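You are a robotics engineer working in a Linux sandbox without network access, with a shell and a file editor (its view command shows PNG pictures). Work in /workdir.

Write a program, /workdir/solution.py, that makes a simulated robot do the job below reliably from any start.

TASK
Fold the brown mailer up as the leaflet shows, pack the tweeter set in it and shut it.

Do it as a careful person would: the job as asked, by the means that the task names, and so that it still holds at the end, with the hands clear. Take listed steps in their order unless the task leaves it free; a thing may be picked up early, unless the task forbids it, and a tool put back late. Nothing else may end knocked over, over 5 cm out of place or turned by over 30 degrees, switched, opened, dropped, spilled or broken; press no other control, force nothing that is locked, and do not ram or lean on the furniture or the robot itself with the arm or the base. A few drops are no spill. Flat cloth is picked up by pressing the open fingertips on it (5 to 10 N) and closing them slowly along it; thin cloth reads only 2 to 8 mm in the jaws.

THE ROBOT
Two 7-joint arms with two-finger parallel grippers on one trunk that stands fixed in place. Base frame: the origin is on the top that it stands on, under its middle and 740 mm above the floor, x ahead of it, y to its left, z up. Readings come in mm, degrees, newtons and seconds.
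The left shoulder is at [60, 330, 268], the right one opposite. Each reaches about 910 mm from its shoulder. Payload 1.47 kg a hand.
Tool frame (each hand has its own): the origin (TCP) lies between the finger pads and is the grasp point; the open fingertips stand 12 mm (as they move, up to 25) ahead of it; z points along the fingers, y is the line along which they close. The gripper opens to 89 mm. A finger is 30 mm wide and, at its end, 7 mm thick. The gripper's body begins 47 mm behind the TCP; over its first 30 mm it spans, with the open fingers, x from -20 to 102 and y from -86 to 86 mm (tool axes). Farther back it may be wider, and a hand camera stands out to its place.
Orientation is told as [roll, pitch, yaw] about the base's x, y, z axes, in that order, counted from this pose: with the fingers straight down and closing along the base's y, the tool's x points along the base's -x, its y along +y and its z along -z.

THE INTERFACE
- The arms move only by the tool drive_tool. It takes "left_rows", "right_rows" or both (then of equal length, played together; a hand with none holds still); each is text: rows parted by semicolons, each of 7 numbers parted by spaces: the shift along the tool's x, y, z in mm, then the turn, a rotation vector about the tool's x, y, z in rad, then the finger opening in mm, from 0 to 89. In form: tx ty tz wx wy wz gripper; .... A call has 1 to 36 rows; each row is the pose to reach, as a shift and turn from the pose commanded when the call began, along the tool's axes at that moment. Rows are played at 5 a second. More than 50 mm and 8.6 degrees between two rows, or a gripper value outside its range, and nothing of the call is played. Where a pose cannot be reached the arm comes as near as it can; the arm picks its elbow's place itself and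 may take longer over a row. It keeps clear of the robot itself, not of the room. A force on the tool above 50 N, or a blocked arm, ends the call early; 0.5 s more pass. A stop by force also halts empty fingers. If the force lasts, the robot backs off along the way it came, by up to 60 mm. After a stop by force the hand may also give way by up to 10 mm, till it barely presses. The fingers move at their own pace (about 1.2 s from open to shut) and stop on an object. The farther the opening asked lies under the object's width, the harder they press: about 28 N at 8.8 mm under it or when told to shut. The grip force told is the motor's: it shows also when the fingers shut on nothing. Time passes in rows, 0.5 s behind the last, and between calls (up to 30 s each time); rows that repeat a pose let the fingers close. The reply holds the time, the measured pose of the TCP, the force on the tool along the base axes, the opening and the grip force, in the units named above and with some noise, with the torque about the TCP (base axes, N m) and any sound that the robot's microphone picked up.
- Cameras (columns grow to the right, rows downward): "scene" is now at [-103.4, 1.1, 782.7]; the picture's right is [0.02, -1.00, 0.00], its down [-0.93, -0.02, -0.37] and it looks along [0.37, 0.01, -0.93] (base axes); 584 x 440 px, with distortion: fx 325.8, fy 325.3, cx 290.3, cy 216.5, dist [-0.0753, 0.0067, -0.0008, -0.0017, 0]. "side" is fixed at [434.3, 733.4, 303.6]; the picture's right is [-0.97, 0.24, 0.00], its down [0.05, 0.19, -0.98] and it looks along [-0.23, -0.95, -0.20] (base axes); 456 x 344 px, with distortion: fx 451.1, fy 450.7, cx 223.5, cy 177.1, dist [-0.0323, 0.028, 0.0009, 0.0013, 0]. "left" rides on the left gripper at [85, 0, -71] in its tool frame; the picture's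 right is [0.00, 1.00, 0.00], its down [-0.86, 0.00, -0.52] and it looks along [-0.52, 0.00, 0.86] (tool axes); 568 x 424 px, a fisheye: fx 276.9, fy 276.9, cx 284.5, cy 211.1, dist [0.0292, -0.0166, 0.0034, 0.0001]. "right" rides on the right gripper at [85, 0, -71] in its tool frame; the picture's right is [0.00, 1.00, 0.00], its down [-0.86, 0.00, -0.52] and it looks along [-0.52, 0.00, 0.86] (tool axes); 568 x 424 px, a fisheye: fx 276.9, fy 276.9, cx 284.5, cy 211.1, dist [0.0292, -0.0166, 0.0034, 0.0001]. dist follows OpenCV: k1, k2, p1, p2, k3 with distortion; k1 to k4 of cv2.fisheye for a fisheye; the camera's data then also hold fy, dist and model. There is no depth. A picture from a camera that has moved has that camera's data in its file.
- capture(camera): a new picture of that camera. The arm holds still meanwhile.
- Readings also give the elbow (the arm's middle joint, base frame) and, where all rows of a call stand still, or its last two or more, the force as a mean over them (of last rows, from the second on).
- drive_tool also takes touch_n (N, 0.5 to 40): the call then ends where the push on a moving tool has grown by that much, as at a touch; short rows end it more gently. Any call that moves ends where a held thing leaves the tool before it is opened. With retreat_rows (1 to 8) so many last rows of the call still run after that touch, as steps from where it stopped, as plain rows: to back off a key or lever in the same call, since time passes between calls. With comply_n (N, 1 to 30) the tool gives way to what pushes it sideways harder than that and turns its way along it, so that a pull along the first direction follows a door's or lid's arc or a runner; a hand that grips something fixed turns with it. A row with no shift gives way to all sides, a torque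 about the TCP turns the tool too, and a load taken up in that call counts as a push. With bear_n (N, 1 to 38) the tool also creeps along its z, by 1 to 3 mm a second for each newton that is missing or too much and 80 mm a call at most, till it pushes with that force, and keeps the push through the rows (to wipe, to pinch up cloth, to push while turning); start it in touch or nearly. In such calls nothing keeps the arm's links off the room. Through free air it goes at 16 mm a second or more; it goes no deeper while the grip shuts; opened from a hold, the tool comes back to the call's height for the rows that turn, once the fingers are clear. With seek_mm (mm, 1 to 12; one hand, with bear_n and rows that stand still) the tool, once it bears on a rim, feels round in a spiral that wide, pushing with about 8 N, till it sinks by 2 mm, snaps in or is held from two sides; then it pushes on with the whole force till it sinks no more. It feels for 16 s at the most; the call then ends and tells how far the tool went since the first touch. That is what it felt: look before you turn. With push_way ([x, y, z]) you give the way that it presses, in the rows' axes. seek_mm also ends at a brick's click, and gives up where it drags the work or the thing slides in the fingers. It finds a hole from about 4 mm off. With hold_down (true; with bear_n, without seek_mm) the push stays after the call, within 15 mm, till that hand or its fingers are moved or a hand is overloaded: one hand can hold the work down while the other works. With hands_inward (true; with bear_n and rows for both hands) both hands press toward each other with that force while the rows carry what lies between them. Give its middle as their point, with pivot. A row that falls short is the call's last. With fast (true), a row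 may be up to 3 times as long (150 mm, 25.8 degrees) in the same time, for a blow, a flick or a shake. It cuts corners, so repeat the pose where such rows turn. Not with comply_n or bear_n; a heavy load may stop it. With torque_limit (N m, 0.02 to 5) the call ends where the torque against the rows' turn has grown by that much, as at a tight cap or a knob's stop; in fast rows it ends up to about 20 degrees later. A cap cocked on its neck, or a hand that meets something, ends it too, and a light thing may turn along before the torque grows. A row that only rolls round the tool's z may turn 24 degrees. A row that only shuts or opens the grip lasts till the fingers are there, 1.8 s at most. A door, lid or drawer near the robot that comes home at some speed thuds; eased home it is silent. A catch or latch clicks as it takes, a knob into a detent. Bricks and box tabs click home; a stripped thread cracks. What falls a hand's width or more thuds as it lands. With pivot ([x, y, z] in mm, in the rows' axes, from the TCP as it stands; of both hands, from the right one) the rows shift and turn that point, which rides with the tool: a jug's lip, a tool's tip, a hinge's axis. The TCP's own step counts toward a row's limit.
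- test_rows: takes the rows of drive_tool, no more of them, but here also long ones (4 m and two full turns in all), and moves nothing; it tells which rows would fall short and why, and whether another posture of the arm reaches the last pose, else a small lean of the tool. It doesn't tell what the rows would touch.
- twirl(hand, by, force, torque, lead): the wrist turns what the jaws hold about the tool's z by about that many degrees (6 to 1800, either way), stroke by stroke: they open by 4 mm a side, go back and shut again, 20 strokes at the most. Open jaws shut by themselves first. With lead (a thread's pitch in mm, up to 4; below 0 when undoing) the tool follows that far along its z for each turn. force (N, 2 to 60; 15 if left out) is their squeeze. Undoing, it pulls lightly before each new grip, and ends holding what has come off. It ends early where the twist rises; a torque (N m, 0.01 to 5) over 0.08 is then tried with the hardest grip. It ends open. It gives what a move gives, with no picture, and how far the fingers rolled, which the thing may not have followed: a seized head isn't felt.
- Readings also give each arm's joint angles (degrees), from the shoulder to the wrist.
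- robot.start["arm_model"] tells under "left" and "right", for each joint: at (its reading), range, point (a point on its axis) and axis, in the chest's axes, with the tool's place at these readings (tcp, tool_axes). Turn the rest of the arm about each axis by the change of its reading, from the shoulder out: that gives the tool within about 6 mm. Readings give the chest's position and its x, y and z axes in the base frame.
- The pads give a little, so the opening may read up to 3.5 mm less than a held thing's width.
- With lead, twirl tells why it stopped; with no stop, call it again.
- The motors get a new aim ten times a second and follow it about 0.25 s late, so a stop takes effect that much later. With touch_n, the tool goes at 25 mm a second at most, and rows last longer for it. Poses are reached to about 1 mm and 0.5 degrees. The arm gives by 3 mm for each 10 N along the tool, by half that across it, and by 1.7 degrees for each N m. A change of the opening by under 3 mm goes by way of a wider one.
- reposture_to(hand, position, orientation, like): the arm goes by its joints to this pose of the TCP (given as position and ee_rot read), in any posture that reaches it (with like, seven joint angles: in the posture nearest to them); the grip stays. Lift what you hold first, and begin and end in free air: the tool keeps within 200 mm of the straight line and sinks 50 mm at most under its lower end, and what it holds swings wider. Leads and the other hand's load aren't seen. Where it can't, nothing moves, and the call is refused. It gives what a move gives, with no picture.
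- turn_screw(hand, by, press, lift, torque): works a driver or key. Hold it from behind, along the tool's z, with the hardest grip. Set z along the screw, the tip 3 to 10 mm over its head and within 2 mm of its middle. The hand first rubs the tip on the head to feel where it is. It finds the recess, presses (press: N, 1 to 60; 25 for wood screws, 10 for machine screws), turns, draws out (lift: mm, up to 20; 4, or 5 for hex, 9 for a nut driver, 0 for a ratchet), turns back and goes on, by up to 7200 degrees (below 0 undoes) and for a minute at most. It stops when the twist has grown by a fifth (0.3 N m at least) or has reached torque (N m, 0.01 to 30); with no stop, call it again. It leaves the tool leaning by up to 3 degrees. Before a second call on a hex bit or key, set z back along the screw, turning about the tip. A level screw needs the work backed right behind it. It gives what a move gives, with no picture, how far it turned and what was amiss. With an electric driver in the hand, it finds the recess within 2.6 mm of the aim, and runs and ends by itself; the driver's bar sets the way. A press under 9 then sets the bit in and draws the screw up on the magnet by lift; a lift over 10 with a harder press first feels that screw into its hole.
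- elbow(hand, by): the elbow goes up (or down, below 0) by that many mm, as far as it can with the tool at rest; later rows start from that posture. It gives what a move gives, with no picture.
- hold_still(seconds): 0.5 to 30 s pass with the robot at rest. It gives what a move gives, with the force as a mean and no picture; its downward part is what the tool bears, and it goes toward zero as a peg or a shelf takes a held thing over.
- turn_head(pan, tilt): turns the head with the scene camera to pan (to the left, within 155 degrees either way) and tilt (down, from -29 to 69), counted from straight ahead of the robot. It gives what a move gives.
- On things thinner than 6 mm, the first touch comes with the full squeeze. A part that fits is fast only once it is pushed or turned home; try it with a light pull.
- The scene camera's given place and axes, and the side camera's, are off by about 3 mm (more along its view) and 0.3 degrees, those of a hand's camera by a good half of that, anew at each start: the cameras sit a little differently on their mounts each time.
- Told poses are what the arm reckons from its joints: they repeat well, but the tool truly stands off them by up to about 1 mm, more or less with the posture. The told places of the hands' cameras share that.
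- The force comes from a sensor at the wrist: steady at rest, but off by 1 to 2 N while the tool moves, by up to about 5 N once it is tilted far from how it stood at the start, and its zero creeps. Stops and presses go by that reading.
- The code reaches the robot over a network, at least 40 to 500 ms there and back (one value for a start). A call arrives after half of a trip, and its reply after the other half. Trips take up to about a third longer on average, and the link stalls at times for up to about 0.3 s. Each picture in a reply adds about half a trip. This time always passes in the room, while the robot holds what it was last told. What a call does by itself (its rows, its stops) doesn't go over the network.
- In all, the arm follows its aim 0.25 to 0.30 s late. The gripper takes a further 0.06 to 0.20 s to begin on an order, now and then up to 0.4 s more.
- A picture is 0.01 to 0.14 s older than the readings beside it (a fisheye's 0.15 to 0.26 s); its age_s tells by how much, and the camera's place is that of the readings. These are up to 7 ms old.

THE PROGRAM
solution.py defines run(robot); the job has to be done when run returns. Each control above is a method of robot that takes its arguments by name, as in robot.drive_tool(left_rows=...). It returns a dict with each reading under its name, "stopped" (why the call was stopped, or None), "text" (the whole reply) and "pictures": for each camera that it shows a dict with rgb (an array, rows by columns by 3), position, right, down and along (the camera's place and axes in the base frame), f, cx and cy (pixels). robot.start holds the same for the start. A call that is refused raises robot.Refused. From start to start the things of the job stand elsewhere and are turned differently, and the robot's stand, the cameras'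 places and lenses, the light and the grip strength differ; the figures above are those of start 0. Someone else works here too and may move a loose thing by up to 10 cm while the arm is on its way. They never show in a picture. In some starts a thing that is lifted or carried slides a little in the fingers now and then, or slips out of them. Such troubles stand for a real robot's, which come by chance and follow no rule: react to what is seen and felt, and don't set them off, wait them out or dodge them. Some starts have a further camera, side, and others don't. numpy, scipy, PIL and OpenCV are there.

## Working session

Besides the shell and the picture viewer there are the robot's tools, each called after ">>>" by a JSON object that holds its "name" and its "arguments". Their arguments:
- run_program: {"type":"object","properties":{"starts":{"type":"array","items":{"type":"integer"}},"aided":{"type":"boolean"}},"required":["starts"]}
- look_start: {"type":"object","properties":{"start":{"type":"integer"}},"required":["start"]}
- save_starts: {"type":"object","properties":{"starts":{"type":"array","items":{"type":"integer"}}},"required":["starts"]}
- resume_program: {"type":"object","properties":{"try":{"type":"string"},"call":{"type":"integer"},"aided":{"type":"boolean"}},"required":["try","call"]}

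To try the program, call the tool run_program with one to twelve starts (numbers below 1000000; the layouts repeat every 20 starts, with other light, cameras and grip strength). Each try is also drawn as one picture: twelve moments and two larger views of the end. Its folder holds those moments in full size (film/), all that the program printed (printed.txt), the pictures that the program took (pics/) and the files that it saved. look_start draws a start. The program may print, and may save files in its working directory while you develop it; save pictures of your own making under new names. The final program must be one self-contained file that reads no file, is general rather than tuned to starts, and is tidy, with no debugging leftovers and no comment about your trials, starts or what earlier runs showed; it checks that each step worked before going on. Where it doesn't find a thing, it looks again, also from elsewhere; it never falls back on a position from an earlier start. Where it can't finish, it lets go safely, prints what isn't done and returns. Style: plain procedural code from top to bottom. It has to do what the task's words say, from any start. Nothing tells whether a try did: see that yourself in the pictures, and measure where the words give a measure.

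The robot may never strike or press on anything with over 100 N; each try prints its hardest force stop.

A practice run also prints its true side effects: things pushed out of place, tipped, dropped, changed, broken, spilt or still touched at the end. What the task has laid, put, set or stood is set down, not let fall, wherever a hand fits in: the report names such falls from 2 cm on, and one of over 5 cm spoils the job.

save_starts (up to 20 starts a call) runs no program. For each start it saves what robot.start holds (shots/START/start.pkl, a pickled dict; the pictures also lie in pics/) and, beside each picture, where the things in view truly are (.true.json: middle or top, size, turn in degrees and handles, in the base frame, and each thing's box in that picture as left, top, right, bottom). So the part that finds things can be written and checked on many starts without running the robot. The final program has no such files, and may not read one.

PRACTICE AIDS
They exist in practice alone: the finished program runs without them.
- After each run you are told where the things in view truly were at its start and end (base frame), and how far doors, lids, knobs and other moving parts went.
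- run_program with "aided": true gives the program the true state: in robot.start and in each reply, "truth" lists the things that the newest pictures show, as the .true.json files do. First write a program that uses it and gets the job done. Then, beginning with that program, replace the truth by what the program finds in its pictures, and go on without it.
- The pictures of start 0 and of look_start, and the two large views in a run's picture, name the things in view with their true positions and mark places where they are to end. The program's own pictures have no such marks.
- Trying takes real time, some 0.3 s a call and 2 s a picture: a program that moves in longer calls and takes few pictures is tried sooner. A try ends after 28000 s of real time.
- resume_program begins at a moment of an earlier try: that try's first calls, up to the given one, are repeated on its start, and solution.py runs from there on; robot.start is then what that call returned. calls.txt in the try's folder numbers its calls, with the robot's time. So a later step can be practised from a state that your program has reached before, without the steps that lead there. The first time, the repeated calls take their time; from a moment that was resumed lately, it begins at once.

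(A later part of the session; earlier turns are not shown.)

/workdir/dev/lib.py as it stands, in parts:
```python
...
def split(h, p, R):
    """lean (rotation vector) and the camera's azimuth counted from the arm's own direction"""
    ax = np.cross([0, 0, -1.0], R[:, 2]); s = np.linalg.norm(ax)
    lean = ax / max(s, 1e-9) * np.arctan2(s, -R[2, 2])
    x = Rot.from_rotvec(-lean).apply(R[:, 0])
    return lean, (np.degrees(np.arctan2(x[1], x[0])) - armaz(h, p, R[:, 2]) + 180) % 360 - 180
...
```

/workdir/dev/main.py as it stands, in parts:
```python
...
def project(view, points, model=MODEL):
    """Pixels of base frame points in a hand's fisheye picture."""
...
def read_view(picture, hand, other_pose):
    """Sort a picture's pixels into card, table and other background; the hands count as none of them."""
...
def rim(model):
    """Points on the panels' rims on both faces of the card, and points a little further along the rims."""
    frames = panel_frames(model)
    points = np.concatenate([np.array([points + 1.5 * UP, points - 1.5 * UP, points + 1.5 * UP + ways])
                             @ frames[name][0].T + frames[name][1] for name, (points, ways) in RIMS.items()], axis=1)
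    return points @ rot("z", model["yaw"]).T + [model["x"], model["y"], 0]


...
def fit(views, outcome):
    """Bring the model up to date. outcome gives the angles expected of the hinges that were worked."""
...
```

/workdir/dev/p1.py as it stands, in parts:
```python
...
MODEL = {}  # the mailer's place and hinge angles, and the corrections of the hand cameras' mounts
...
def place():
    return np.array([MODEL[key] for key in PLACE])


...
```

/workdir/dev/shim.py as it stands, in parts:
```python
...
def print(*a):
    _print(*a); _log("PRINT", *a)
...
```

```bash
cd /workdir; dev/tr 060_start3 399 504 190 | grep -v "capture\|bear<\|release<\|reposture"; grep -B3 -A1 "come_in<fold_ear.*TOUCH" runs/060_start5/trace.txt | cut -c1-200
```

```text
#399 == STEP 11 rolling a side wall
#400 921.8 fly<travel L[-57.8 -10.5 58.8] F[-0.2 0.2 -0.4] g32 |
#401 924.5 come_in<hold_down L[-58.4 -10.6 14.2] F[-0.2 0.5 -0.3] g32 q[-5 -19 60 166 58 26 92] |
#402 926.6 hold_down<hold_base L[-57.9 -9.9 5.7] F[0. 0.4 0. ] g32 TOUCH |
#411 945.9 fly<travel R[60.7 -103.5 35.4] F[0.3 0.2 -0.1] g0 |
#412 948.2 right_walls<roll_side R[61.1 -94.5 35.9] F[0.1 0.1 -0.6] g0 |
#413 952.6 right_walls<roll_side R[62.2 142. 160.1] F[0.1 -0.1 -0.4] g0 |
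#414 955.9 right_walls<roll_side R[62.2 142.4 159.6] F[0.2 -0.2 -0.2] g0 | BW=88
#415 958.1 right_walls<roll_side R[161.6 14.6 214.9] F[0.4 -0.1 -0.2] g0 |
#416 960.7 fly<travel R[339.6 33.5 256.4] F[0.2 -0.2 -0.4] g0 |
#418 967.4 fly<travel R[338. 34.9 261.3] F[0.5 -0.3 -0.3] g70 |
#421 974.5 fly<travel R[232.6 -0.3 27. ] F[0.3 -0.2 -0.1] g0 |
#422 976.2 come_in<touch_table R[231.7 1. 6.5] F[0.6 -0.3 -0.1] g0 q[-1 -12 37 165 22 33 -74] |
#423 978.5 touch_table<lift_side R[231.8 1. 0.8] F[0.6 0.1 -0.2] g0 TOUCH |
#424 979.4 touch_table<lift_side R[231.8 1. 0.8] F[0.6 -0.1 -0.4] g0 |
#425 982.2 press_edge<lift_side R[223. 0.8 1.1] F[1. -0.1 -0.4] g0 TOUCH |
#426 983.3 press_edge<lift_side R[222.9 0.5 1.1] F[10.5 1.5 1.4] g0 |
#427 984.5 lift<lift_side R[222.1 0. 9.8] F[10.5 0.2 0.3] g0 | rt=3 ri=3
#428 985.8 lift<lift_side R[219.4 -0.2 21.3] F[8.6 -0.3 1.2] g0 | rt=10 ri=10
#429 987.1 lift<lift_side R[214.8 -0.1 31.9] F[7.2 -1.2 1.4] g0 | ro=3 rt=14 ri=14
#430 988.9 lift<lift_side R[208.6 0.3 44.5] F[4.4 -0.8 0.6] g0 | ro=6 rt=21
#431 990.0 lift_side<roll_side R[231.2 0.6 1. ] F[0.2 -0.4 -0.4] g0 | ro=-0 rt=4 ri=-1
#432 991.7 press_edge<lift_side R[228.4 0.2 1.1] F[0.6 -0.1 -0.4] g0 TOUCH |
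#433 992.8 press_edge<lift_side R[227.3 0.7 1.2] F[0.6 -0.5 -0.5] g0 |
#434 993.9 press_edge<lift_side R[225.8 0.5 1.3] F[0.4 -0.5 -0.5] g0 |
#435 995.0 press_edge<lift_side R[224.5 0.2 1.3] F[0.5 -0.5 -0.4] g0 |
#436 996.1 press_edge<lift_side R[222.4 0.4 1.4] F[1.1 -0.2 -0.5] g0 |
#437 997.1 press_edge<lift_side R[222.4 0.4 1.4] F[0.9 -0.2 -0.3] g0 |
#438 998.3 press_edge<lift_side R[222.2 0.3 1.3] F[4.6 1.1 -0.2] g0 |
#441 1004.5 fly<travel R[337.7 35.2 256.3] F[0.2 -0.2 -0.2] g0 |
#443 1009.7 fly<travel R[337.6 35.1 260.4] F[0.4 -0.4 -0.2] g66 |
#448 1018.0 fly<travel L[-241.9 27.4 268.5] F[-0.1 0.5 -1.1] g89 |
#451 1022.6 fly<travel L[-57.9 -10.5 59.4] F[-0.1 0.6 -1. ] g32 |
#452 1025.2 come_in<hold_down L[-57.7 -10.8 13.3] F[-0. 0.3 -1. ] g32 q[-4 -18 58 167 58 26 91] |
#453 1027.1 hold_down<hold_base L[-57.7 -10.9 5.8] F[0.1 0.5 -0.6] g32 TOUCH |
#461 1045.4 fly<travel R[60.8 -104.7 36.3] F[0.4 -0.5 -0.1] g0 |
#462 1047.7 right_walls<roll_side R[60.7 -94.4 36.4] F[0.5 -0.2 -0.6] g0 | FW=91
#463 1051.1 right_walls<roll_side R[60.9 109.2 160. ] F[0.2 -0.1 -0.1] g0 |
#464 1053.6 right_walls<roll_side R[60.8 109. 160.3] F[0.5 -0.5 -0.3] g0 |
#465 1055.5 right_walls<roll_side R[160.8 14.6 214.1] F[0.5 -0.1 -0.5] g0 |
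#466 1058.0 fly<travel R[341.8 33.7 255.3] F[0.2 -0.5 -0.4] g0 |
#468 1064.7 fly<travel R[342. 33.8 261.5] F[0.5 -0.2 -0.2] g71 |
#471 1071.8 fly<travel R[232.1 0.1 26.5] F[0.1 -0.3 -0.7] g0 |
#472 1073.2 come_in<touch_table R[232.3 -0.2 7.5] F[0.6 -0.2 -0.6] g0 q[1 -13 36 166 23 33 -73] |
#473 1075.6 touch_table<lift_side R[231.9 -0. 0.8] F[0.2 -0.4 -0.1] g0 TOUCH |
#474 1076.4 touch_table<lift_side R[232. -0. 0.8] F[0.4 -0.5 0. ] g0 |
#475 1079.4 press_edge<lift_side R[222.9 -0. 0.9] F[1.3 -0.4 -0.5] g0 TOUCH |
#476 1080.5 press_edge<lift_side R[222.7 -0.2 0.9] F[9.8 1.3 1.4] g0 |
#477 1081.5 press_edge<lift_side R[222.6 -0.4 0.9] F[10.8 1.7 1.4] g0 |
#478 1082.8 lift<lift_side R[220.7 -0.9 10. ] F[9.9 0.7 1.1] g0 | rt=12 ri=6
#479 1084.1 lift<lift_side R[216.9 -0.6 21.5] F[5.1 -1.4 0.5] g0 | ro=2 rt=17 ri=10
#480 1085.4 lift<lift_side R[212.5 -0.7 32.4] F[5.9 -0.6 1.2] g0 | ro=6 rt=19 ri=12
#481 1086.8 lift<lift_side R[206.3 -0.5 44.1] F[4.6 -1.1 0.4] g0 | ro=11 rt=22
#482 1088.1 lift_side<roll_side R[231.4 -0.2 1.3] F[0. -0.5 -0.4] g0 | ro=0 rt=6 ri=0
#483 1091.0 press_edge<lift_side R[222.7 0. 1.4] F[0.9 0. -0.4] g0 TOUCH |
#484 1092.1 press_edge<lift_side R[222.7 0.1 1.2] F[2.8 -1.2 -0.3] g0 |
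#485 1093.1 press_edge<lift_side R[222.6 0. 1.2] F[5.1 0.5 -0.1] g0 |
#486 1094.4 lift<lift_side R[220.5 -0.2 12.9] F[7.1 0.9 0.7] g0 | rt=13 ri=6
#487 1095.9 lift<lift_side R[215.8 -0.1 27.1] F[5.3 -0.2 0.5] g0 | M=266,52,-90 ro=4 rt=18 ri=9
#488 1097.8 lift<lift_side R[205.5 0.3 48.3] F[3.4 0.9 -0.1] g0 | ro=13 rt=21 ri=12
#489 1100.0 lift<lift_side R[185.4 -0.1 71.5] F[2.7 -0.4 0.7] g0 | ro=27 rt=26
#490 1102.5 lift<lift_side R[156. 0.2 90.5] F[1.7 -0.5 -0.2] g0 | ro=50 rt=24 ri=9
#491 1107.0 lift_side<roll_side R[69.3 -11.8 60.6] F[1.7 -0.6 1.8] g0 | ro=90 rt=72 ri=11
#492 1110.4 lift_side<roll_side R[94.1 -11.7 55. ] F[0.4 -0.1 1.3] g38 | ro=80 rt=84 ri=9
#493 1115.5 roll_side<fold_up R[88.8 -12.1 10.2] F[-0.8 -0.7 0.6] g34 | rbe=89 ro=89 rt=98 ri=60
#494 1118.4 roll_side<fold_up R[96.3 -11.6 23.6] F[-1.7 0.4 -1.8] g10 q[24 -3 32 155 4 27 -126] STOP stopped in row 11 (right hand): the held thing left the tool; the commanded pose | M=266,
#495 1120.2 roll_side<fold_up R[97.7 -12.4 25.1] F[-7.7 0.3 -4.3] g11 |
#496 1122.0 roll_side<fold_up R[96.7 -12.3 25.2] F[-3. -0.9 -0.2] g10 |
#497 1123.3 roll_side<fold_up R[96.5 -12.4 25.2] F[3.4 -6. 14.3] g10 |
#498 1125.1 roll_side<fold_up R[96.4 -12.1 23.2] F[3.8 -5.2 18.4] g10 !heard: click, click | ro=90 rt=80 ri=101
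#499 1127.2 roll_side<fold_up R[96.5 -12.1 23.4] F[0.6 -0.4 -0.6] g30 |
#500 1128.5 roll_side<fold_up R[97.2 -12.5 76.6] F[0.7 -0.1 -0.5] g30 |
#501 1132.1 fly<travel R[339.9 38. 256.1] F[0.6 -0.2 -0.1] g30 |
#503 1138.4 fly<travel R[339.1 39.2 268. ] F[0.5 -0.2 -0.7] g88 |
#504 == STEP 12 rolling a side wall
```

```bash
cd /workdir; grep -h -B2 "come_in.*TOUCH" runs/060_start5/trace.txt | cut -c1-200; cat > dev/t8.py <<'E'
# re-run a saved fit: python3 dev/t8.py RUN N [out.png]
import sys,pickle; sys.path.insert(0,'/workdir/dev')
import numpy as np, cv2, main as M
np.set_printoptions(suppress=True,precision=1,linewidth=200)
def load(run,n):
    f=pickle.load(open('/workdir/runs/%s/fit_%04d.pkl'%(run,n),'rb')); views=[]
    for i in f['ids']:
        v=pickle.load(open('/workdir/runs/%s/view_%04d.pkl'%(run,i),'rb')); views.append(M.read_view(v['picture'],v['hand'],v['other']))
    M.MODEL.clear(); M.MODEL.update(f['before']); return f,views
def draw(views,out,z=2):
    ims=[]
    for v in views:
        im=cv2.resize(np.ascontiguousarray(v['rgb'][...,::-1]),None,fx=z,fy=z,interpolation=cv2.INTER_CUBIC); px=M.project(v,M.rim(M.MODEL))
        for o in np.split(px[0],M.RIM_ENDS): cv2.polylines(im,[np.round((o+.5)*z*4-2).astype(np.int32)],True,(0,255,255),1,cv2.LINE_AA,2)
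        vt=cv2.resize(((v['vote']+1)*127).astype(np.uint8),None,fx=z,fy=z,interpolation=cv2.INTER_NEAREST)
        a,b=(px[0].min(0)*z-40).clip(0).astype(int),(px[0].max(0)*z+40).astype(int)
        c=np.vstack([im[a[1]:b[1],a[0]:b[0]],cv2.cvtColor(vt,8)[a[1]:b[1],a[0]:b[0]]]); ims.append(cv2.resize(c,(int(c.shape[1]*800/c.shape[0]),800)))
    cv2.imwrite(out,np.hstack(ims))
if __name__=='__main__':
    f,views=load(sys.argv[1],int(sys.argv[2])); print(f['outcome'])
    s=M.search
    def search(*a):
        r=s(*a); print(round(r),M.place(),{k:round(M.MODEL[k]) for k in f['outcome']}); return r
    M.search=search
    print(M.fit(views,f['outcome']),M.place(),{k:(round(M.MODEL[k]),f['truth'].get(k)) for k in M.HINGES if abs(M.MODEL[k]-f['truth'].get(k,M.MODEL[k]))>4})
    draw(views,'/workdir/v.png')
E
python3 dev/t8.py 060_start19 404
```

```text
#303 749.1 fly<travel R[243.4 25.5 267.9] F[-0.4 -0.3 -0.3] g89 |
#304 752.5 fly<travel R[44.3 -57.9 72.1] F[-0.3 0. -0.4] g34 |
#305 754.7 come_in<pinch_front R[45.1 -57.8 54.4] F[0.3 -0.3 0.7] g34 q[5 -40 58 167 58 46 103] TOUCH | M=268,-53,-91Traceback (most recent call last):
  File "/workdir/dev/t8.py", line 20, in <module>
    f,views=load(sys.argv[1],int(sys.argv[2])); print(f['outcome'])
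            ~~~~^^^^^^^^^^^^^^^^^^^^^^^^^^^^^^
  File "/workdir/dev/t8.py", line 8, in load
    v=pickle.load(open('/workdir/runs/%s/view_%04d.pkl'%(run,i),'rb')); views.append(M.read_view(v['picture'],v['hand'],v['other']))
                                                                                     ~~~~~~~~~~~^^^^^^^^^^^^^^^^^^^^^^^^^^^^^^^^^^^
  File "/workdir/dev/main.py", line 490, in read_view
    cv2.circle(unhidden, [int(v) for v in project(view, centre)], int(1.2 * view["f"] * radius / distance), 0, -1)
                                          ~~~~~~~^^^^^^^^^^^^^^
  File "/workdir/dev/main.py", line 463, in project
    mount = np.array([model["mount", view["hand"], index] for index in range(6)])
                      ~~~~~^^^^^^^^^^^^^^^^^^^^^^^^^^^^^^
KeyError: ('mount', 'left', 0)
```

View /workdir/v.png

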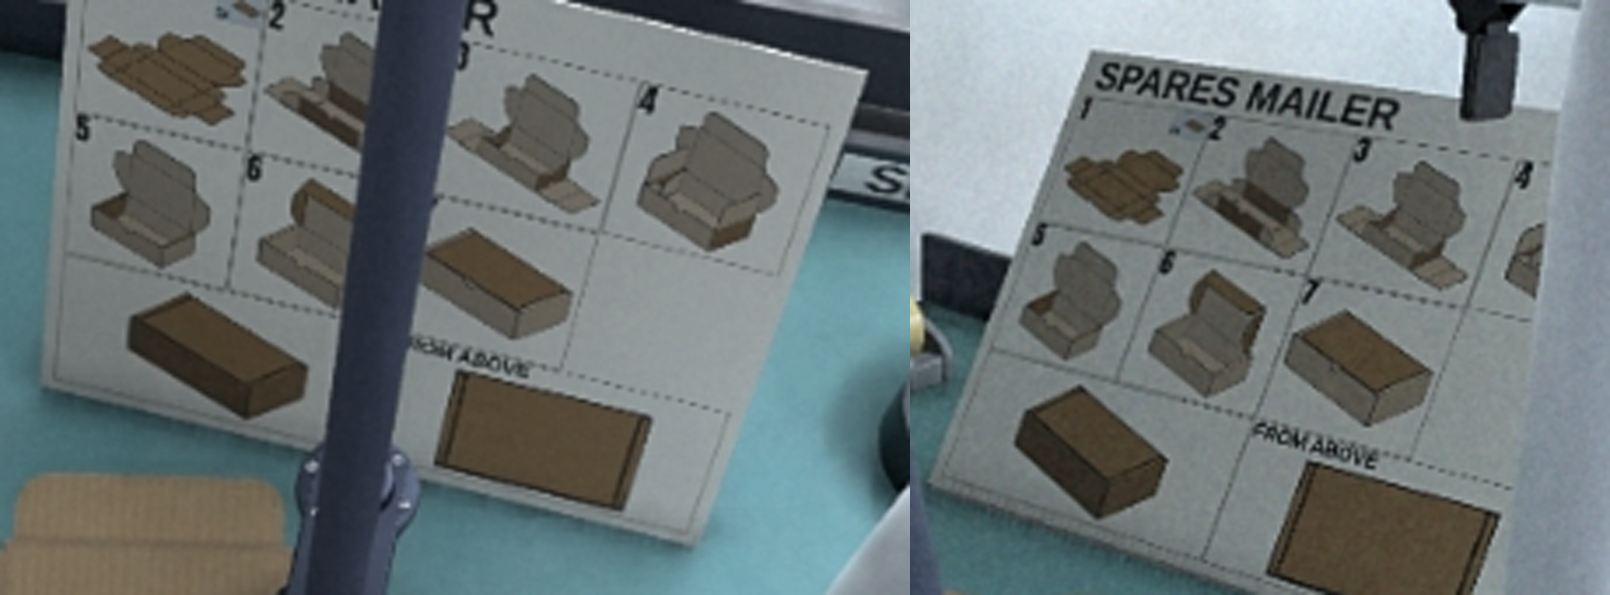

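```bash
cd /workdir; sed -i "s/'rb')); views=\[\]/'rb')); views=[]; M.MODEL.update(f['before'])/" dev/t8.py; python3 dev/t8.py 060_start19 404
```

```text
{('front ear', -1): 85}
29936 [220.5 -78.2 -70.6] {('front ear', -1): 84}
29958 [220.5 -78.2 -70.6] {('front ear', -1): 33}
30023 [220.6 -78.3 -70.6] {('front ear', -1): 7}
30020 [220.5 -78.2 -70.6] {('front ear', -1): -27}
True [217.8 -76.4 -70.4] {'front': (79, 74.1), ('front ear', -1): (86, -20.0)}
```

View /workdir/v.png

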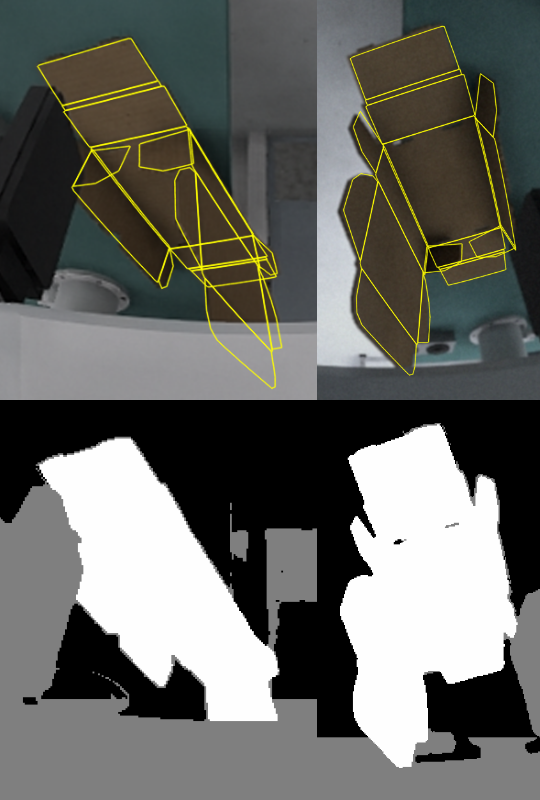

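```bash
cd /workdir; cat > dev/t9.py <<'E'
# evidence for the outcome in all saved fits
import sys,glob,re; sys.path.insert(0,'/workdir/dev')
from t8 import *
s=M.search; L=[]
def search(*a):
    r=s(*a); L.append(r); return r
M.search=search
for run in sys.argv[1:]:
    o=''
    for p in sorted(glob.glob('/workdir/runs/%s/fit_*.pkl'%run)):
        n=int(p[-8:-4]); f,views=load(run,n)
        if not f['outcome']: continue
        L.clear(); M.fit(views,f['outcome']); k=list(f['outcome'])[0]
        o+=' %d:%s%d %s/%s[%+d %+d]'%(n,''.join(map(str,k)).replace(' ','')[:9],len(views),round(M.MODEL[k]),round(f['truth'].get(k,-99)),L[0]-L[1],L[0]-L[3])
    print(run,o)
E
python3 dev/t9.py 060_start7 060_start3 060_start5 060_start19
```

```text
060_start7  155:front2 93/92[+463 +1743] 187:flap2 64/60[+54 +724] 213:back2 57/61[+208 +1481] 244:back2 87/87[-14 +614] 272:backear-12 85/91[+2 +138] 300:frontear-2 88/89[+49 +540] 336:backear12 84/91[+10 +138] 357:frontear11 85/86[+2 +158] 399:outer11 85/90[+22 +634] 465:outer-11 81/90[+34 +694] 481:wing-11 93/96[+0 +62] 498:wing11 96/98[+0 +10] 515:flap2 50/59[+456 +1280] 555:lid2 88/94[+467 +2998]
060_start3  177:front2 96/92[+525 +1802] 217:flap2 49/59[+41 +644] 242:back2 53/57[+115 +1219] 268:back2 56/60[-51 +64] 299:back2 86/87[-124 +473] 325:backear-12 86/88[+4 +137] 346:frontear-1 85/87[+2 +285] 380:backear11 86/92[-11 +133] 399:frontear12 86/90[+9 +286] 450:outer12 8/0[-1227 -3924] 504:outer11 84/90[+40 +524] 572:outer-11 86/90[+27 +613] 589:wing-11 92/91[+0 +15] 606:wing11 94/96[+0 +28] 623:flap2 56/59[+348 +1126] 660:lid2 84/83[+412 +3078] 682:lid2 87/88[+17 -55]
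060_start5  177:front2 94/92[+438 +1728] 212:flap2 72/58[+51 +669] 237:back2 58/61[+67 +1407] 268:back2 87/87[+328 +597] 288:backear-11 84/91[+0 +95] 299:frontear-1 84/86[-1 +450] 310:backear12 -12/-12[+7 -364] 346:backear12 84/92[+15 +178] 374:frontear12 84/88[+34 +426] 428:outer11 86/90[+13 +595] 467:outer-12 2/0[-1077 -3793] 519:outer-11 79/90[+5 +522] 536:wing-11 98/95[+1 +4] 553:wing11 97/95[+0 +5] 570:flap2 58/59[+559 +1192] 610:lid2 89/95[+470 +3213]
060_start19  153:front2 10/10[-4957 -5489] 190:front2 92/91[+369 +1315] 233:flap2 49/60[+31 +631] 258:back2 53/58[+135 +1214] 291:back2 58/63[+8 +25] 345:back2 85/86[+298 +171] 392:backear-11 85/89[+0 +48] 404:frontear-2 86/-20[-22 -83] 455:frontear-2 85/-20[+14 -91] 505:frontear-2 -21/-20[+13 -176]
```

```bash
cd /workdir; grep -h "fold_wing<fold_up" runs/060_start[357]/trace.txt | cut -c1-170 | head -12; grep -h "set_down<park\|take_tweeter<park" runs/060_start1[09]/trace.txt | cut -c1-150;  grep -h "grasp" runs/060_start*/log.txt | cut -c1-130
```

```text
#585 1318.8 fold_wing<fold_up L[-72.5 58.9 108.6] F[-4.5 0. -2. ] g8 | M=272,-49,-90 lw=164
#586 1324.5 fold_wing<fold_up L[-71.9 58.3 108.5] F[-2.8 -1.2 -1.8] g11 R[42.8 -55.4 28.3] F[1.7 0.3 6.1] g3 | M=271,-49,-90 LID=-1 lw=158
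#587 1327.4 fold_wing<fold_up L[-160. 57.9 113.6] F[-0.7 -0.6 -1.9] g48 | M=270,-48,-90 lw=91
#602 1362.5 fold_wing<fold_up R[70.9 58.1 108.4] F[2.6 -0.5 0.4] g10 | M=272,-48,-89 LID=-3 rw=163
#603 1368.2 fold_wing<fold_up L[-46.1 -57.5 30. ] F[-2.4 0.3 7.5] g3 R[70.8 58. 108.3] F[1.9 -1.1 0.4] g10 | M=271,-48,-89
#604 1371.2 fold_wing<fold_up R[158.7 58.2 112.8] F[-0.3 -0.2 0.2] g48 | M=271,-49,-90 BW=91 LID=-1 rw=96
#532 1296.9 fold_wing<fold_up L[-71.3 57.4 107.2] F[-4.6 -0.7 -0.4] g10 | M=268,-54,-90 LID=-4 li=99 lw=160
#533 1302.6 fold_wing<fold_up L[-71.3 57.9 107.6] F[-2.8 -1.7 -0.1] g10 R[44.3 -54.8 28.8] F[2.4 0.8 7.7] g3 |
#534 1305.7 fold_wing<fold_up L[-159. 57.9 112.6] F[-1. -0.2 0.1] g48 | M=267,-53,-89 BW=91 LID=-1 lw=95
#549 1342.7 fold_wing<fold_up R[70.6 58. 108.2] F[3. 1.1 -1.3] g10 | M=268,-51,-88 rw=162
#550 1348.4 fold_wing<fold_up L[-44.4 -58.3 29.3] F[-2.4 -0.6 7.4] g3 R[70.5 57.8 108.1] F[2.6 1. -1.7] g10 |
#551 1351.5 fold_wing<fold_up R[158.5 58.1 112.6] F[-0. 1.4 -1.6] g48 | M=267,-52,-89 rw=95
#12 28.5 take_tweeter<park_tweeter L[293.4 113.8 18.1] F[-0.8 0.6 0.2] g81 |
#13 30.2 take_tweeter<park_tweeter L[293.6 115. 12.1] F[-1.5 0.3 0.5] g57 | TW=102,135,19,167 tilt0
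#14 31.3 take_tweeter<park_tweeter L[294. 115.4 21.4] F[-0.9 0.6 -2. ] g57 | TW=102,135,28,167 tilt0
#16 36.6 set_down<park_tweeter L[491.3 -38.6 12.6] F[-0.7 0.5 -1.6] g57 TOUCH | TW=238,345,19,180 tilt0
#17 37.9 set_down<park_tweeter L[491.2 -40.2 20.1] F[-0.4 0.8 0.2] g84 |
#18 39.4 set_down<park_tweeter L[491.1 -40.1 95.2] F[-0.4 0.7 0.1] g84 |
#12 31.1 take_tweeter<park_tweeter L[258.5 105.1 18.7] F[-0.1 0. 0.1] g82 |
#13 32.9 take_tweeter<park_tweeter L[259.8 105.4 12.3] F[0.8 -0.6 1.2] g57 | TW=-1,153,19,118 tilt0
#14 34.1 take_tweeter<park_tweeter L[259.9 105. 22.3] F[0. 0. -2.1] g57 | TW=0,153,29,118 tilt0
#16 40.8 set_down<park_tweeter L[409.1 -151.3 12.4] F[-0. -0.1 -1.6] g57 TOUCH | TW=226,345,19,-179 tilt0
#17 42.3 set_down<park_tweeter L[408.9 -152.8 19.8] F[-0.1 0. 0.1] g84 | TW=226,345,19,-180 tilt0
#18 43.9 set_down<park_tweeter L[408.7 -152.1 94.7] F[-0.4 -0. 0. ] g84 |
#9 16 grasp [ 0.   0.  12.1] [-0.2 -0.  -1. ] cam [ 1.   0.  -0.2] [array([240., 345.,   0.])]
#9 16 grasp [ 0.   0.  12.1] [-0.2 -0.  -1. ] cam [ 1.   0.  -0.2] [array([ 240., -345.,    0.])]
#9 17 grasp [ 0.   0.  12.1] [-0.2 -0.  -1. ] cam [ 1.   0.  -0.2] [array([225., 345.,   0.])]
#9 16 grasp [ 0.   0.  15.1] [-0.4 -0.  -0.9] cam [ 0.9  0.  -0.4] [array([240., 345.,   0.])]
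#623 1416 grasp [ 0.   0.  12.1] [-0.2 -0.  -1. ] cam [ 1.   0.  -0.2] [array([243.3, 140.9, -90.3]), array([242.3, -49.1, -90.3])
#9 17 grasp [ 0.   0.  12.1] [ 0.2 -0.  -1. ] cam [-1.   0.  -0.2] [array([240., 345., 180.])]
#570 1398 grasp [ 0.   0.  12.1] [ 0.2 -0.  -1. ] cam [-1.   0.  -0.2] [array([239. , 138.1,  90. ]), array([239.1, -51.9,  90. ])
#9 16 grasp [ 0.   0.  17.4] [ 0.6 -0.  -0.8] cam [-0.8  0.  -0.6] [array([240., 345., 180.])]
#515 1156 grasp [ 0.   0.  12.1] [ 0.2 -0.  -1. ] cam [-1.   0.  -0.2] [array([247.5, 137.7,  89. ]), array([244.1, -52.3,  89. ])
```

```bash
cd /workdir; wc -l dev/p*.py; cat dev/p1.py
```

```text
  458 dev/p1.py
  234 dev/p2.py
  237 dev/p3.py
  429 dev/p4.py
   72 dev/p9.py
 1430 total
"""Fold the mailer, pack the tweeter set in it and shut it.

Units are mm, degrees and newtons. The mailer's frame has its origin under the middle of the base panel,
x to the right, y toward the lid and z up; s = +1 or -1 names its right or left side.
A pose is (TCP position, tool axes, finger opening) in the robot's base frame; None keeps that part.
"""
import contextlib
import itertools

import cv2
import numpy as np
from scipy.spatial.transform import Rotation

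HANDS = ("left", "right")
OTHER = {"left": "right", "right": "left"}
SIDE = {"left": 1, "right": -1}
UP = np.array([0.0, 0.0, 1.0])
STRAIGHT_DOWN = np.diag([-1.0, 1.0, -1.0])
TRAVEL_Z = 272  # the TCP clears the upright lid at this height
REST_ROLL = 100

FLAT_STATION = np.array([208.0, -145.0, 0.0])  # a place (x, y, yaw) where both arms reach the flat blank

# The robot's own posts as (x, y, radius, height), and a hand as balls (x, y, z, radius) in its tool frame.
POSTS = np.array([[0, 0, 50, 62], [45, 0, 30, 92], [-15, 0, 25, 900], [60, 330, 63, 20], [60, -330, 63, 20],
                  [60, 330, 52, 330], [60, -330, 52, 330]], float)
SHUT_HAND = np.array([[0, 0, 10, 17], [0, 0, -25, 30], [0, 0, -70, 52], [0, 0, -135, 52], [0, 0, -200, 45],
                      [93, 0, -82, 24]], float)
OPEN_HAND = np.vstack([SHUT_HAND, [[0, y * s, z, r] for s in (1, -1) for y, z, r in ((46, 0, 15), (68, -50, 22))]])


def rectangle(x0, x1, y0, y1):
    return [(x0, y0), (x1, y0), (x1, y1), (x0, y1)]


def blank_panels():
    """The die-cut blank: name -> (parent, point on the crease, axis of the crease, outline)."""
    flap = [(82.5, 219.2), (82.5, 248), (77, 260), (65, 265)]
    panels = {
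        "base": (None, None, None, rectangle(-98.3, 98.3, -56.5, 56.5)),
        "front": ("base", (0, -56.5, 0), (-1, 0, 0), rectangle(-95, 95, -109.7, -56.5)),
        "back": ("base", (0, 56.5, 0), (1, 0, 0), rectangle(-95, 95, 56.5, 109.3)),
        "lid": ("back", (0, 109.3, 0), (1, 0, 0), rectangle(-87, 87, 109.3, 219.2)),
        "flap": ("lid", (0, 219.2, 0), (1, 0, 0), flap + [(-x, y) for x, y in reversed(flap)]),
    }
    ear = [(95, 58), (147.5, 58), (147.5, 90), (124, 104), (95, 106)]
    for s in (1, -1):
        for name, parent, crease, outline in (
                ("front ear", "front", 95, [(x, -y) for x, y in ear]),
                ("back ear", "back", 95, ear),
                ("outer", "base", 98.3, rectangle(98.3, 151.3, -56, 56)),
                ("top", ("outer", s), 151.3, rectangle(151.3, 158, -53.5, 53.5)),
                ("inner", ("top", s), 158, [(158, -53), (208.5, -50.5), (208.5, 50.5), (158, 53)]),
                ("wing", "lid", 87, [(87, 111), (100, 116), (122, 138), (132, 158), (132, 196), (87, 215)])):
            panels[name, s] = (parent, (s * crease, 0, 0), (0, -s, 0), [(s * x, y) for x, y in outline])
    return panels


def rim_points(outline):
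    """Points along an outline, and the outline's direction at each."""
    corners = np.array([(x, y, 0.0) for x, y in outline])
    points, ways = [], []
    for a, b in zip(corners, np.roll(corners, -1, axis=0)):
        length = np.linalg.norm(b - a)
        shares = np.linspace(0.02, 0.98, int(length / 7) + 2)
        points += [a + (b - a) * u for u in shares]
        ways += [(b - a) / length] * len(shares)
    return np.array(points), np.array(ways)


PANELS = blank_panels()
RIMS = {name: rim_points(panel[3]) for name, panel in PANELS.items()}
RIM_ENDS = np.cumsum([len(points) for points, _ in RIMS.values()])[:-1]
HINGES = [name for name in PANELS if name != "base"]
PLACE = ["x", "y", "yaw"]

BOT = {}    # the robot, its last readings, and what each hand was last told
MODEL = {}  # the mailer's place and hinge angles, and the corrections of the hand cameras' mounts
ROOM = {}   # what is known of the table and of the tweeter set


class Mishap(Exception):
    """A step went wrong and may be tried again."""


class Unfinished(Exception):
    """A step could not be done."""


# ---------------------------------------------------------------- geometry

def rot(axis, angle):
    axis = np.eye(3)["xyz".index(axis)] if isinstance(axis, str) else np.asarray(axis, float)
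    return cv2.Rodrigues(axis * np.radians(angle))[0]


def cos(angle):
    return np.cos(np.radians(angle))


def sin(angle):
    return np.sin(np.radians(angle))


def wrap(angle):
    return (angle + 180) % 360 - 180


def turn_between(a, b):
    return Rotation.from_matrix(a.T @ b).as_rotvec()


def blend(a, b, share):
    return a @ cv2.Rodrigues(turn_between(a, b) * share)[0]


def axes(z, x):
    """Tool axes with the fingers along z and the camera toward x."""
    z = np.asarray(z, float) / np.linalg.norm(z)
    x = np.asarray(x, float) - z * (z @ x)
    x /= np.linalg.norm(x)
    return np.column_stack([x, np.cross(z, x), z])


def upright(camera, lean=(0, 0)):
    """Tool axes with the fingers down, the camera toward (x, y) and the wrist leaning toward +x and +y."""
    return axes([*-np.tan(np.radians(lean)), -1], [*camera, 0])


def reach_of(opening):
    """How far the fingertips stand ahead of the TCP at this opening."""
    return np.sqrt(55 ** 2 - (opening / 2 - 9) ** 2) - 30


def place():
    return np.array([MODEL[key] for key in PLACE])


def world_way(way):
    return rot("z", MODEL["yaw"]) @ np.asarray(way, float)


def local_way(way):
    return rot("z", -MODEL["yaw"]) @ np.asarray(way, float)


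def local_point(point):
    return local_way(np.subtract(point, [MODEL["x"], MODEL["y"], 0]))


def panel_frames(model):
    """The turn and shift that take each panel from the flat blank to its place in the mailer's frame."""
    frames = {"base": (np.eye(3), 1.5 * UP)}
    for name in HINGES:
        parent, crease, axis, _ = PANELS[name]
        (turn, origin), fold = frames[parent], rot(axis, model[name])
        frames[name] = (turn @ fold, origin + turn @ (crease - fold @ crease))
    return frames


def on_panel(name, x, y):
    """Where a point of the flat blank is now, in the mailer's frame."""
    turn, origin = panel_frames(MODEL)[name]
    return turn @ [x, y, 0] + origin


def stands_at(station, mm=13, deg=5):
    return np.linalg.norm(place()[:2] - station[:2]) < mm and abs(wrap(MODEL["yaw"] - station[2])) < deg


def at(point, tool, opening=0, spot=(0, 0, 0), frame=None):
    """The pose that puts the fingertips' middle (or a spot beside it) on a point of the mailer or another frame."""
    x, y, yaw = place() if frame is None else frame
    turn = rot("z", yaw)
    return turn @ (point - tool @ (np.array([0, 0, reach_of(opening)]) + spot)) + [x, y, 0], turn @ tool, opening


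def side_at(point, tool, way):
    """The pose that puts the lower edge of the shut fingers' narrow side, the one facing way, on a point."""
    return at(point, tool, 0, (15 * np.sign(tool[:2, 0] @ way), 0, 0))


def pinch_at(point, tool, opening, frame=None):
    """The pose, at an opening, from which the fingertips shut on a point."""
    return at(point, tool, frame=frame)[:2] + (opening,)


def moved(pose, way):
    return pose[0] + world_way(way), pose[1], pose[2]


def in_frames(points, frames):
    """The base frame's x and y of points that ride in each of many frames (x, y, yaw)."""
    c, s = cos(frames[..., 2:]), sin(frames[..., 2:])
    return (frames[..., :1] + c * points[:, 0] - s * points[:, 1],
            frames[..., 1:2] + s * points[:, 0] + c * points[:, 1])


# ---------------------------------------------------------------- moving

def measured(hand):
    reading = BOT["reading"]
    turn = Rotation.from_euler("xyz", reading[hand + "_ee_rot"], degrees=True).as_matrix()
    return np.array(reading[hand + "_position"], float), turn @ STRAIGHT_DOWN


def width(hand):
    return BOT["reading"][hand + "_grip_width"]


def carrying(hand):
    return aim(hand)[2] < 45 and 50 < width(hand) < 61


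def clicked():
    return any(line.startswith("heard") and "click" in line for line in BOT["reading"]["text"].splitlines())


def fingertips(hand):
    position, tool = measured(hand)
    return local_point(position + tool[:, 2] * reach_of(width(hand)))


def force(hand):
    return local_way(BOT["reading"][hand + "_wrist_force"])


def aim(hand):
    return BOT["aim"][hand]


def set_aim(hand, position, tool):
    BOT["aim"][hand] = (position, tool, aim(hand)[2])


def wait(seconds):
    BOT["reading"] = BOT["robot"].hold_still(seconds=seconds)


def in_steps(ways, mm, deg):
    """Cut the hands' ways into rows that run together and keep within the step sizes."""
    now = {hand: aim(hand) for hand in ways}
    rows = {hand: [] for hand in ways}
    for poses in zip(*ways.values()):
        goal = {hand: tuple(old if new is None else new for old, new in zip(now[hand], pose))
                for hand, pose in zip(ways, poses)}
        count = max(max(np.linalg.norm(goal[hand][0] - now[hand][0]) / mm,
                        np.degrees(np.linalg.norm(turn_between(now[hand][1], goal[hand][1]))) / deg)
                    for hand in ways)
        count = max(1, int(np.ceil(count - 1e-6)))
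        for hand in ways:
            (p, tool, g), (q, end, h) = now[hand], goal[hand]
            rows[hand] += [(p + (q - p) * u, blend(tool, end, u), g + (h - g) * u)
                           for u in np.arange(1, count + 1) / count]
        now = goal
    return rows


def rows_text(hand, rows):
    origin, frame, _ = aim(hand)
    return "; ".join("%.2f %.2f %.2f %.5f %.5f %.5f %.1f" % (*frame.T @ (p - origin), *turn_between(frame, tool), g)
                     for p, tool, g in rows)


def nearest_on(line, position):
    """The index of the row that a stopped hand was heading for, and the pose on its line where it stands."""
    best = None
    for index, (a, b) in enumerate(zip(line, line[1:])):
        step = b[0] - a[0]
        share = np.clip((position - a[0]) @ step / (step @ step + 1e-9), 0, 1)
        miss = np.linalg.norm(a[0] + step * share - position)
        if best is None or miss < best[0]:
            best = (miss, index, (a[0] + step * share, blend(a[1], b[1], share), b[2]))
    return best[1:]


def drive(ways, mm=40, deg=8, loaded=False, **options):
    """Move hands through lists of poses together. Tells whether a touch (touch_n) ended the move."""
    rows = in_steps(ways, mm, deg)
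    while left := min(len(way) for way in rows.values()):
        count = min([left, 36] + [index for hand in rows for index, row in enumerate(rows[hand][:36])
                                  if np.linalg.norm(turn_between(aim(hand)[1], row[1])) > 2.8])
        reply = BOT["robot"].drive_tool(**{hand + "_rows": rows_text(hand, rows[hand][:count]) for hand in rows},
                                        **options)
        BOT["reading"] = reply
        stop = reply["stopped"]
        if not stop:
            for hand in rows:
                BOT["aim"][hand] = rows[hand][count - 1]
                if hand + " hand out of reach" in reply["text"]:
                    short = np.linalg.norm(measured(hand)[0] - aim(hand)[0])
                    if short > 2:
                        set_aim(hand, *measured(hand))
                    if short > 6:
                        raise Mishap("the %s hand fell %.0f mm short" % (hand, short))
        else:
            touched = "as much as was asked" in stop
            done = 0
            for hand in rows:
                index, BOT["aim"][hand] = nearest_on([aim(hand)] + rows[hand][:count], measured(hand)[0])
                done = max(done, index)
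                if not touched:
                    set_aim(hand, *measured(hand))
            if touched:
                return True
            if loaded or "held thing left" not in stop:
                raise Mishap(stop.split(";")[0])
            count = min(done + 1, left - 1)
        rows = in_steps({hand: rows[hand][count:] for hand in rows}, 48, 8.5)
    return False


def go(hand, *poses, **options):
    return drive({hand: poses}, **options)


def shift(hand, way, **options):
    return go(hand, moved(aim(hand), way), **options)


def grip(hand, opening):
    go(hand, (None, None, opening))


def outward(hand, position, fingers):
    """The way from an arm's base to its wrist, as x + iy."""
    return complex(*(position - 247 * fingers)[:2]) - complex(60, 330 * SIDE[hand])


def lean_and_roll(hand, pose):
    """A pose's lean as a rotation vector, and how far its camera is turned outward from the arm's own direction."""
    position, tool, _ = pose
    axis = np.cross(-UP, tool[:, 2])
    lean = axis / max(np.linalg.norm(axis), 1e-9) * np.arccos(np.clip(-tool[2, 2], -1, 1))
    camera = complex(*(cv2.Rodrigues(-lean)[0] @ tool[:, 0])[:2])
    return lean, SIDE[hand] * np.angle(camera / outward(hand, position, tool[:, 2]), deg=True)


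def rolled(hand, out, roll):
    camera = out * np.exp(1j * np.radians(SIDE[hand] * roll))
    return upright((camera.real, camera.imag))


def flight(hand, start, pose):
    """Poses from a start to a pose that keep the wrist and the camera off the arm's own base."""
    (lean0, roll0), (lean1, roll1) = lean_and_roll(hand, start), lean_and_roll(hand, pose)
    count = int(max(abs(roll1 - roll0) / 31, np.linalg.norm(pose[0] - start[0]) / 78)) + 1
    poses = []
    for u in np.arange(1, count) / count:
        position = start[0] + (pose[0] - start[0]) * u
        lean = cv2.Rodrigues(lean0 + (lean1 - lean0) * u)[0]
        out = outward(hand, position, -lean[:, 2])
        position[:2] += np.array([out.real, out.imag]) * max(0, 225 / abs(out) - 1)
        poses.append((position, lean @ rolled(hand, out, roll0 + (roll1 - roll0) * u), pose[2]))
    return poses + [pose]


def rest_pose(hand, roll=REST_ROLL, opening=89):
    """A hand's place beside the work, from where its camera sees it."""
    position = np.array([300.0, 290 * SIDE[hand], 280])
    return position, rolled(hand, outward(hand, position, -UP), roll), opening


def reposture(hand, pose):
    """Go to a high pose by the joints, into a posture with the elbow turned a little inward."""
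    position, tool, _ = pose
    roll = lean_and_roll(hand, pose)[1]
    elbow = max(8, 14 + 0.13 * roll)
    BOT["reading"] = BOT["robot"].reposture_to(
        hand=hand, position=[float(v) for v in position],
        orientation=[float(v) for v in Rotation.from_matrix(tool @ STRAIGHT_DOWN).as_euler("xyz", degrees=True)],
        like=[float(v) for v in (-9 - 0.8 * elbow, -52, elbow, 146, 0.8 * elbow, 87, roll - 0.9 * elbow)])
    set_aim(hand, *measured(hand))


def resting(hand):
    return np.linalg.norm(aim(hand)[0] - rest_pose(hand)[0]) < 5


def travel(hand, pose, height=TRAVEL_Z):
    """Go up, across and down to a pose. A long roll would swing the elbow, so it is done by the joints, at the rest."""
    def fly(goal):
        position, tool, opening = aim(hand)
        top = (np.r_[position[:2], max(height, position[2])], tool, opening)
        go(hand, top, *flight(hand, top, (np.r_[goal[0][:2], max(height, goal[0][2])], *goal[1:])), goal, goal)
        set_aim(hand, *measured(hand))

    now, then = lean_and_roll(hand, aim(hand))[1], lean_and_roll(hand, pose)[1]
    if abs(then - now) > 125:
        if not resting(hand):
            fly(rest_pose(hand, np.clip(now, -140, 140), aim(hand)[2]))
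        reposture(hand, rest_pose(hand, np.clip(then, -140, 140)))
    fly(pose)


def come_in(hand, pose, offset, height=TRAVEL_Z):
    """Travel to an offset from a pose and go the rest of the way with care."""
    travel(hand, moved(pose, offset), height)
    if go(hand, pose, mm=5, touch_n=7):
        raise Mishap("the %s hand met something on its way in" % hand)


def bear(hand, newtons, aside=(0, 0, 0)):
    """Press straight down, and keep pressing after the call."""
    position, tool, opening = aim(hand)
    position = position + world_way(aside)
    BOT["holder"] = hand
    BOT["reading"] = BOT["robot"].drive_tool(
        **{hand + "_rows": rows_text(hand, [(position, tool, opening)] * 5)},
        bear_n=newtons, hold_down=True, push_way=[float(v) for v in tool.T @ -UP])
    if BOT["reading"]["stopped"]:
        set_aim(hand, *measured(hand))
    else:
        set_aim(hand, np.r_[position[:2], measured(hand)[0][2] - 0.3 * newtons], tool)


def rest(hand):
    """Take a hand to its rest, and set its elbow right."""
    with contextlib.suppress(Mishap):
        if not resting(hand):
            travel(hand, rest_pose(hand))
    astray = abs(BOT["reading"][hand + "_joint angles"][2] - 27) + abs(lean_and_roll(hand, aim(hand))[1] - REST_ROLL)
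    if astray > 16 or not resting(hand):
        reposture(hand, rest_pose(hand))


def release(hand):
    """Take a hand off the work. What it carries is set down first, and what it pinches is let go."""
    if aim(hand)[2] + 1.5 < width(hand):
        if carrying(hand):
            shift(hand, -UP * (aim(hand)[0][2] - 22), mm=4, touch_n=4)
        grip(hand, min(89, width(hand) + 27))
    elif BOT["holder"] == hand:
        shift(hand, 14 * UP, mm=5)
    if BOT["holder"] == hand:
        BOT["holder"] = None
    position, tool, _ = aim(hand)
    if position[2] < TRAVEL_Z - 30:
        away = position - tool[:, 2] * 25
        go(hand, (away, None, None), mm=12)
        go(hand, (np.r_[away[:2], TRAVEL_Z], None, None), (None, None, None))
        set_aim(hand, *measured(hand))


def freest_first():
    """The hands, beginning with the one whose rest lies farther from the other hand."""
    return sorted(HANDS, key=lambda hand: -np.linalg.norm(rest_pose(hand)[0] - aim(OTHER[hand])[0]))


def withdraw():
    """Bring both hands to rest: the one that holds the mailer down lets go last."""
    if BOT["holder"]:
        release(OTHER[BOT["holder"]])
        rest(OTHER[BOT["holder"]])
    for hand in HANDS:
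        release(hand)
    for hand in freest_first():
        rest(hand)
```

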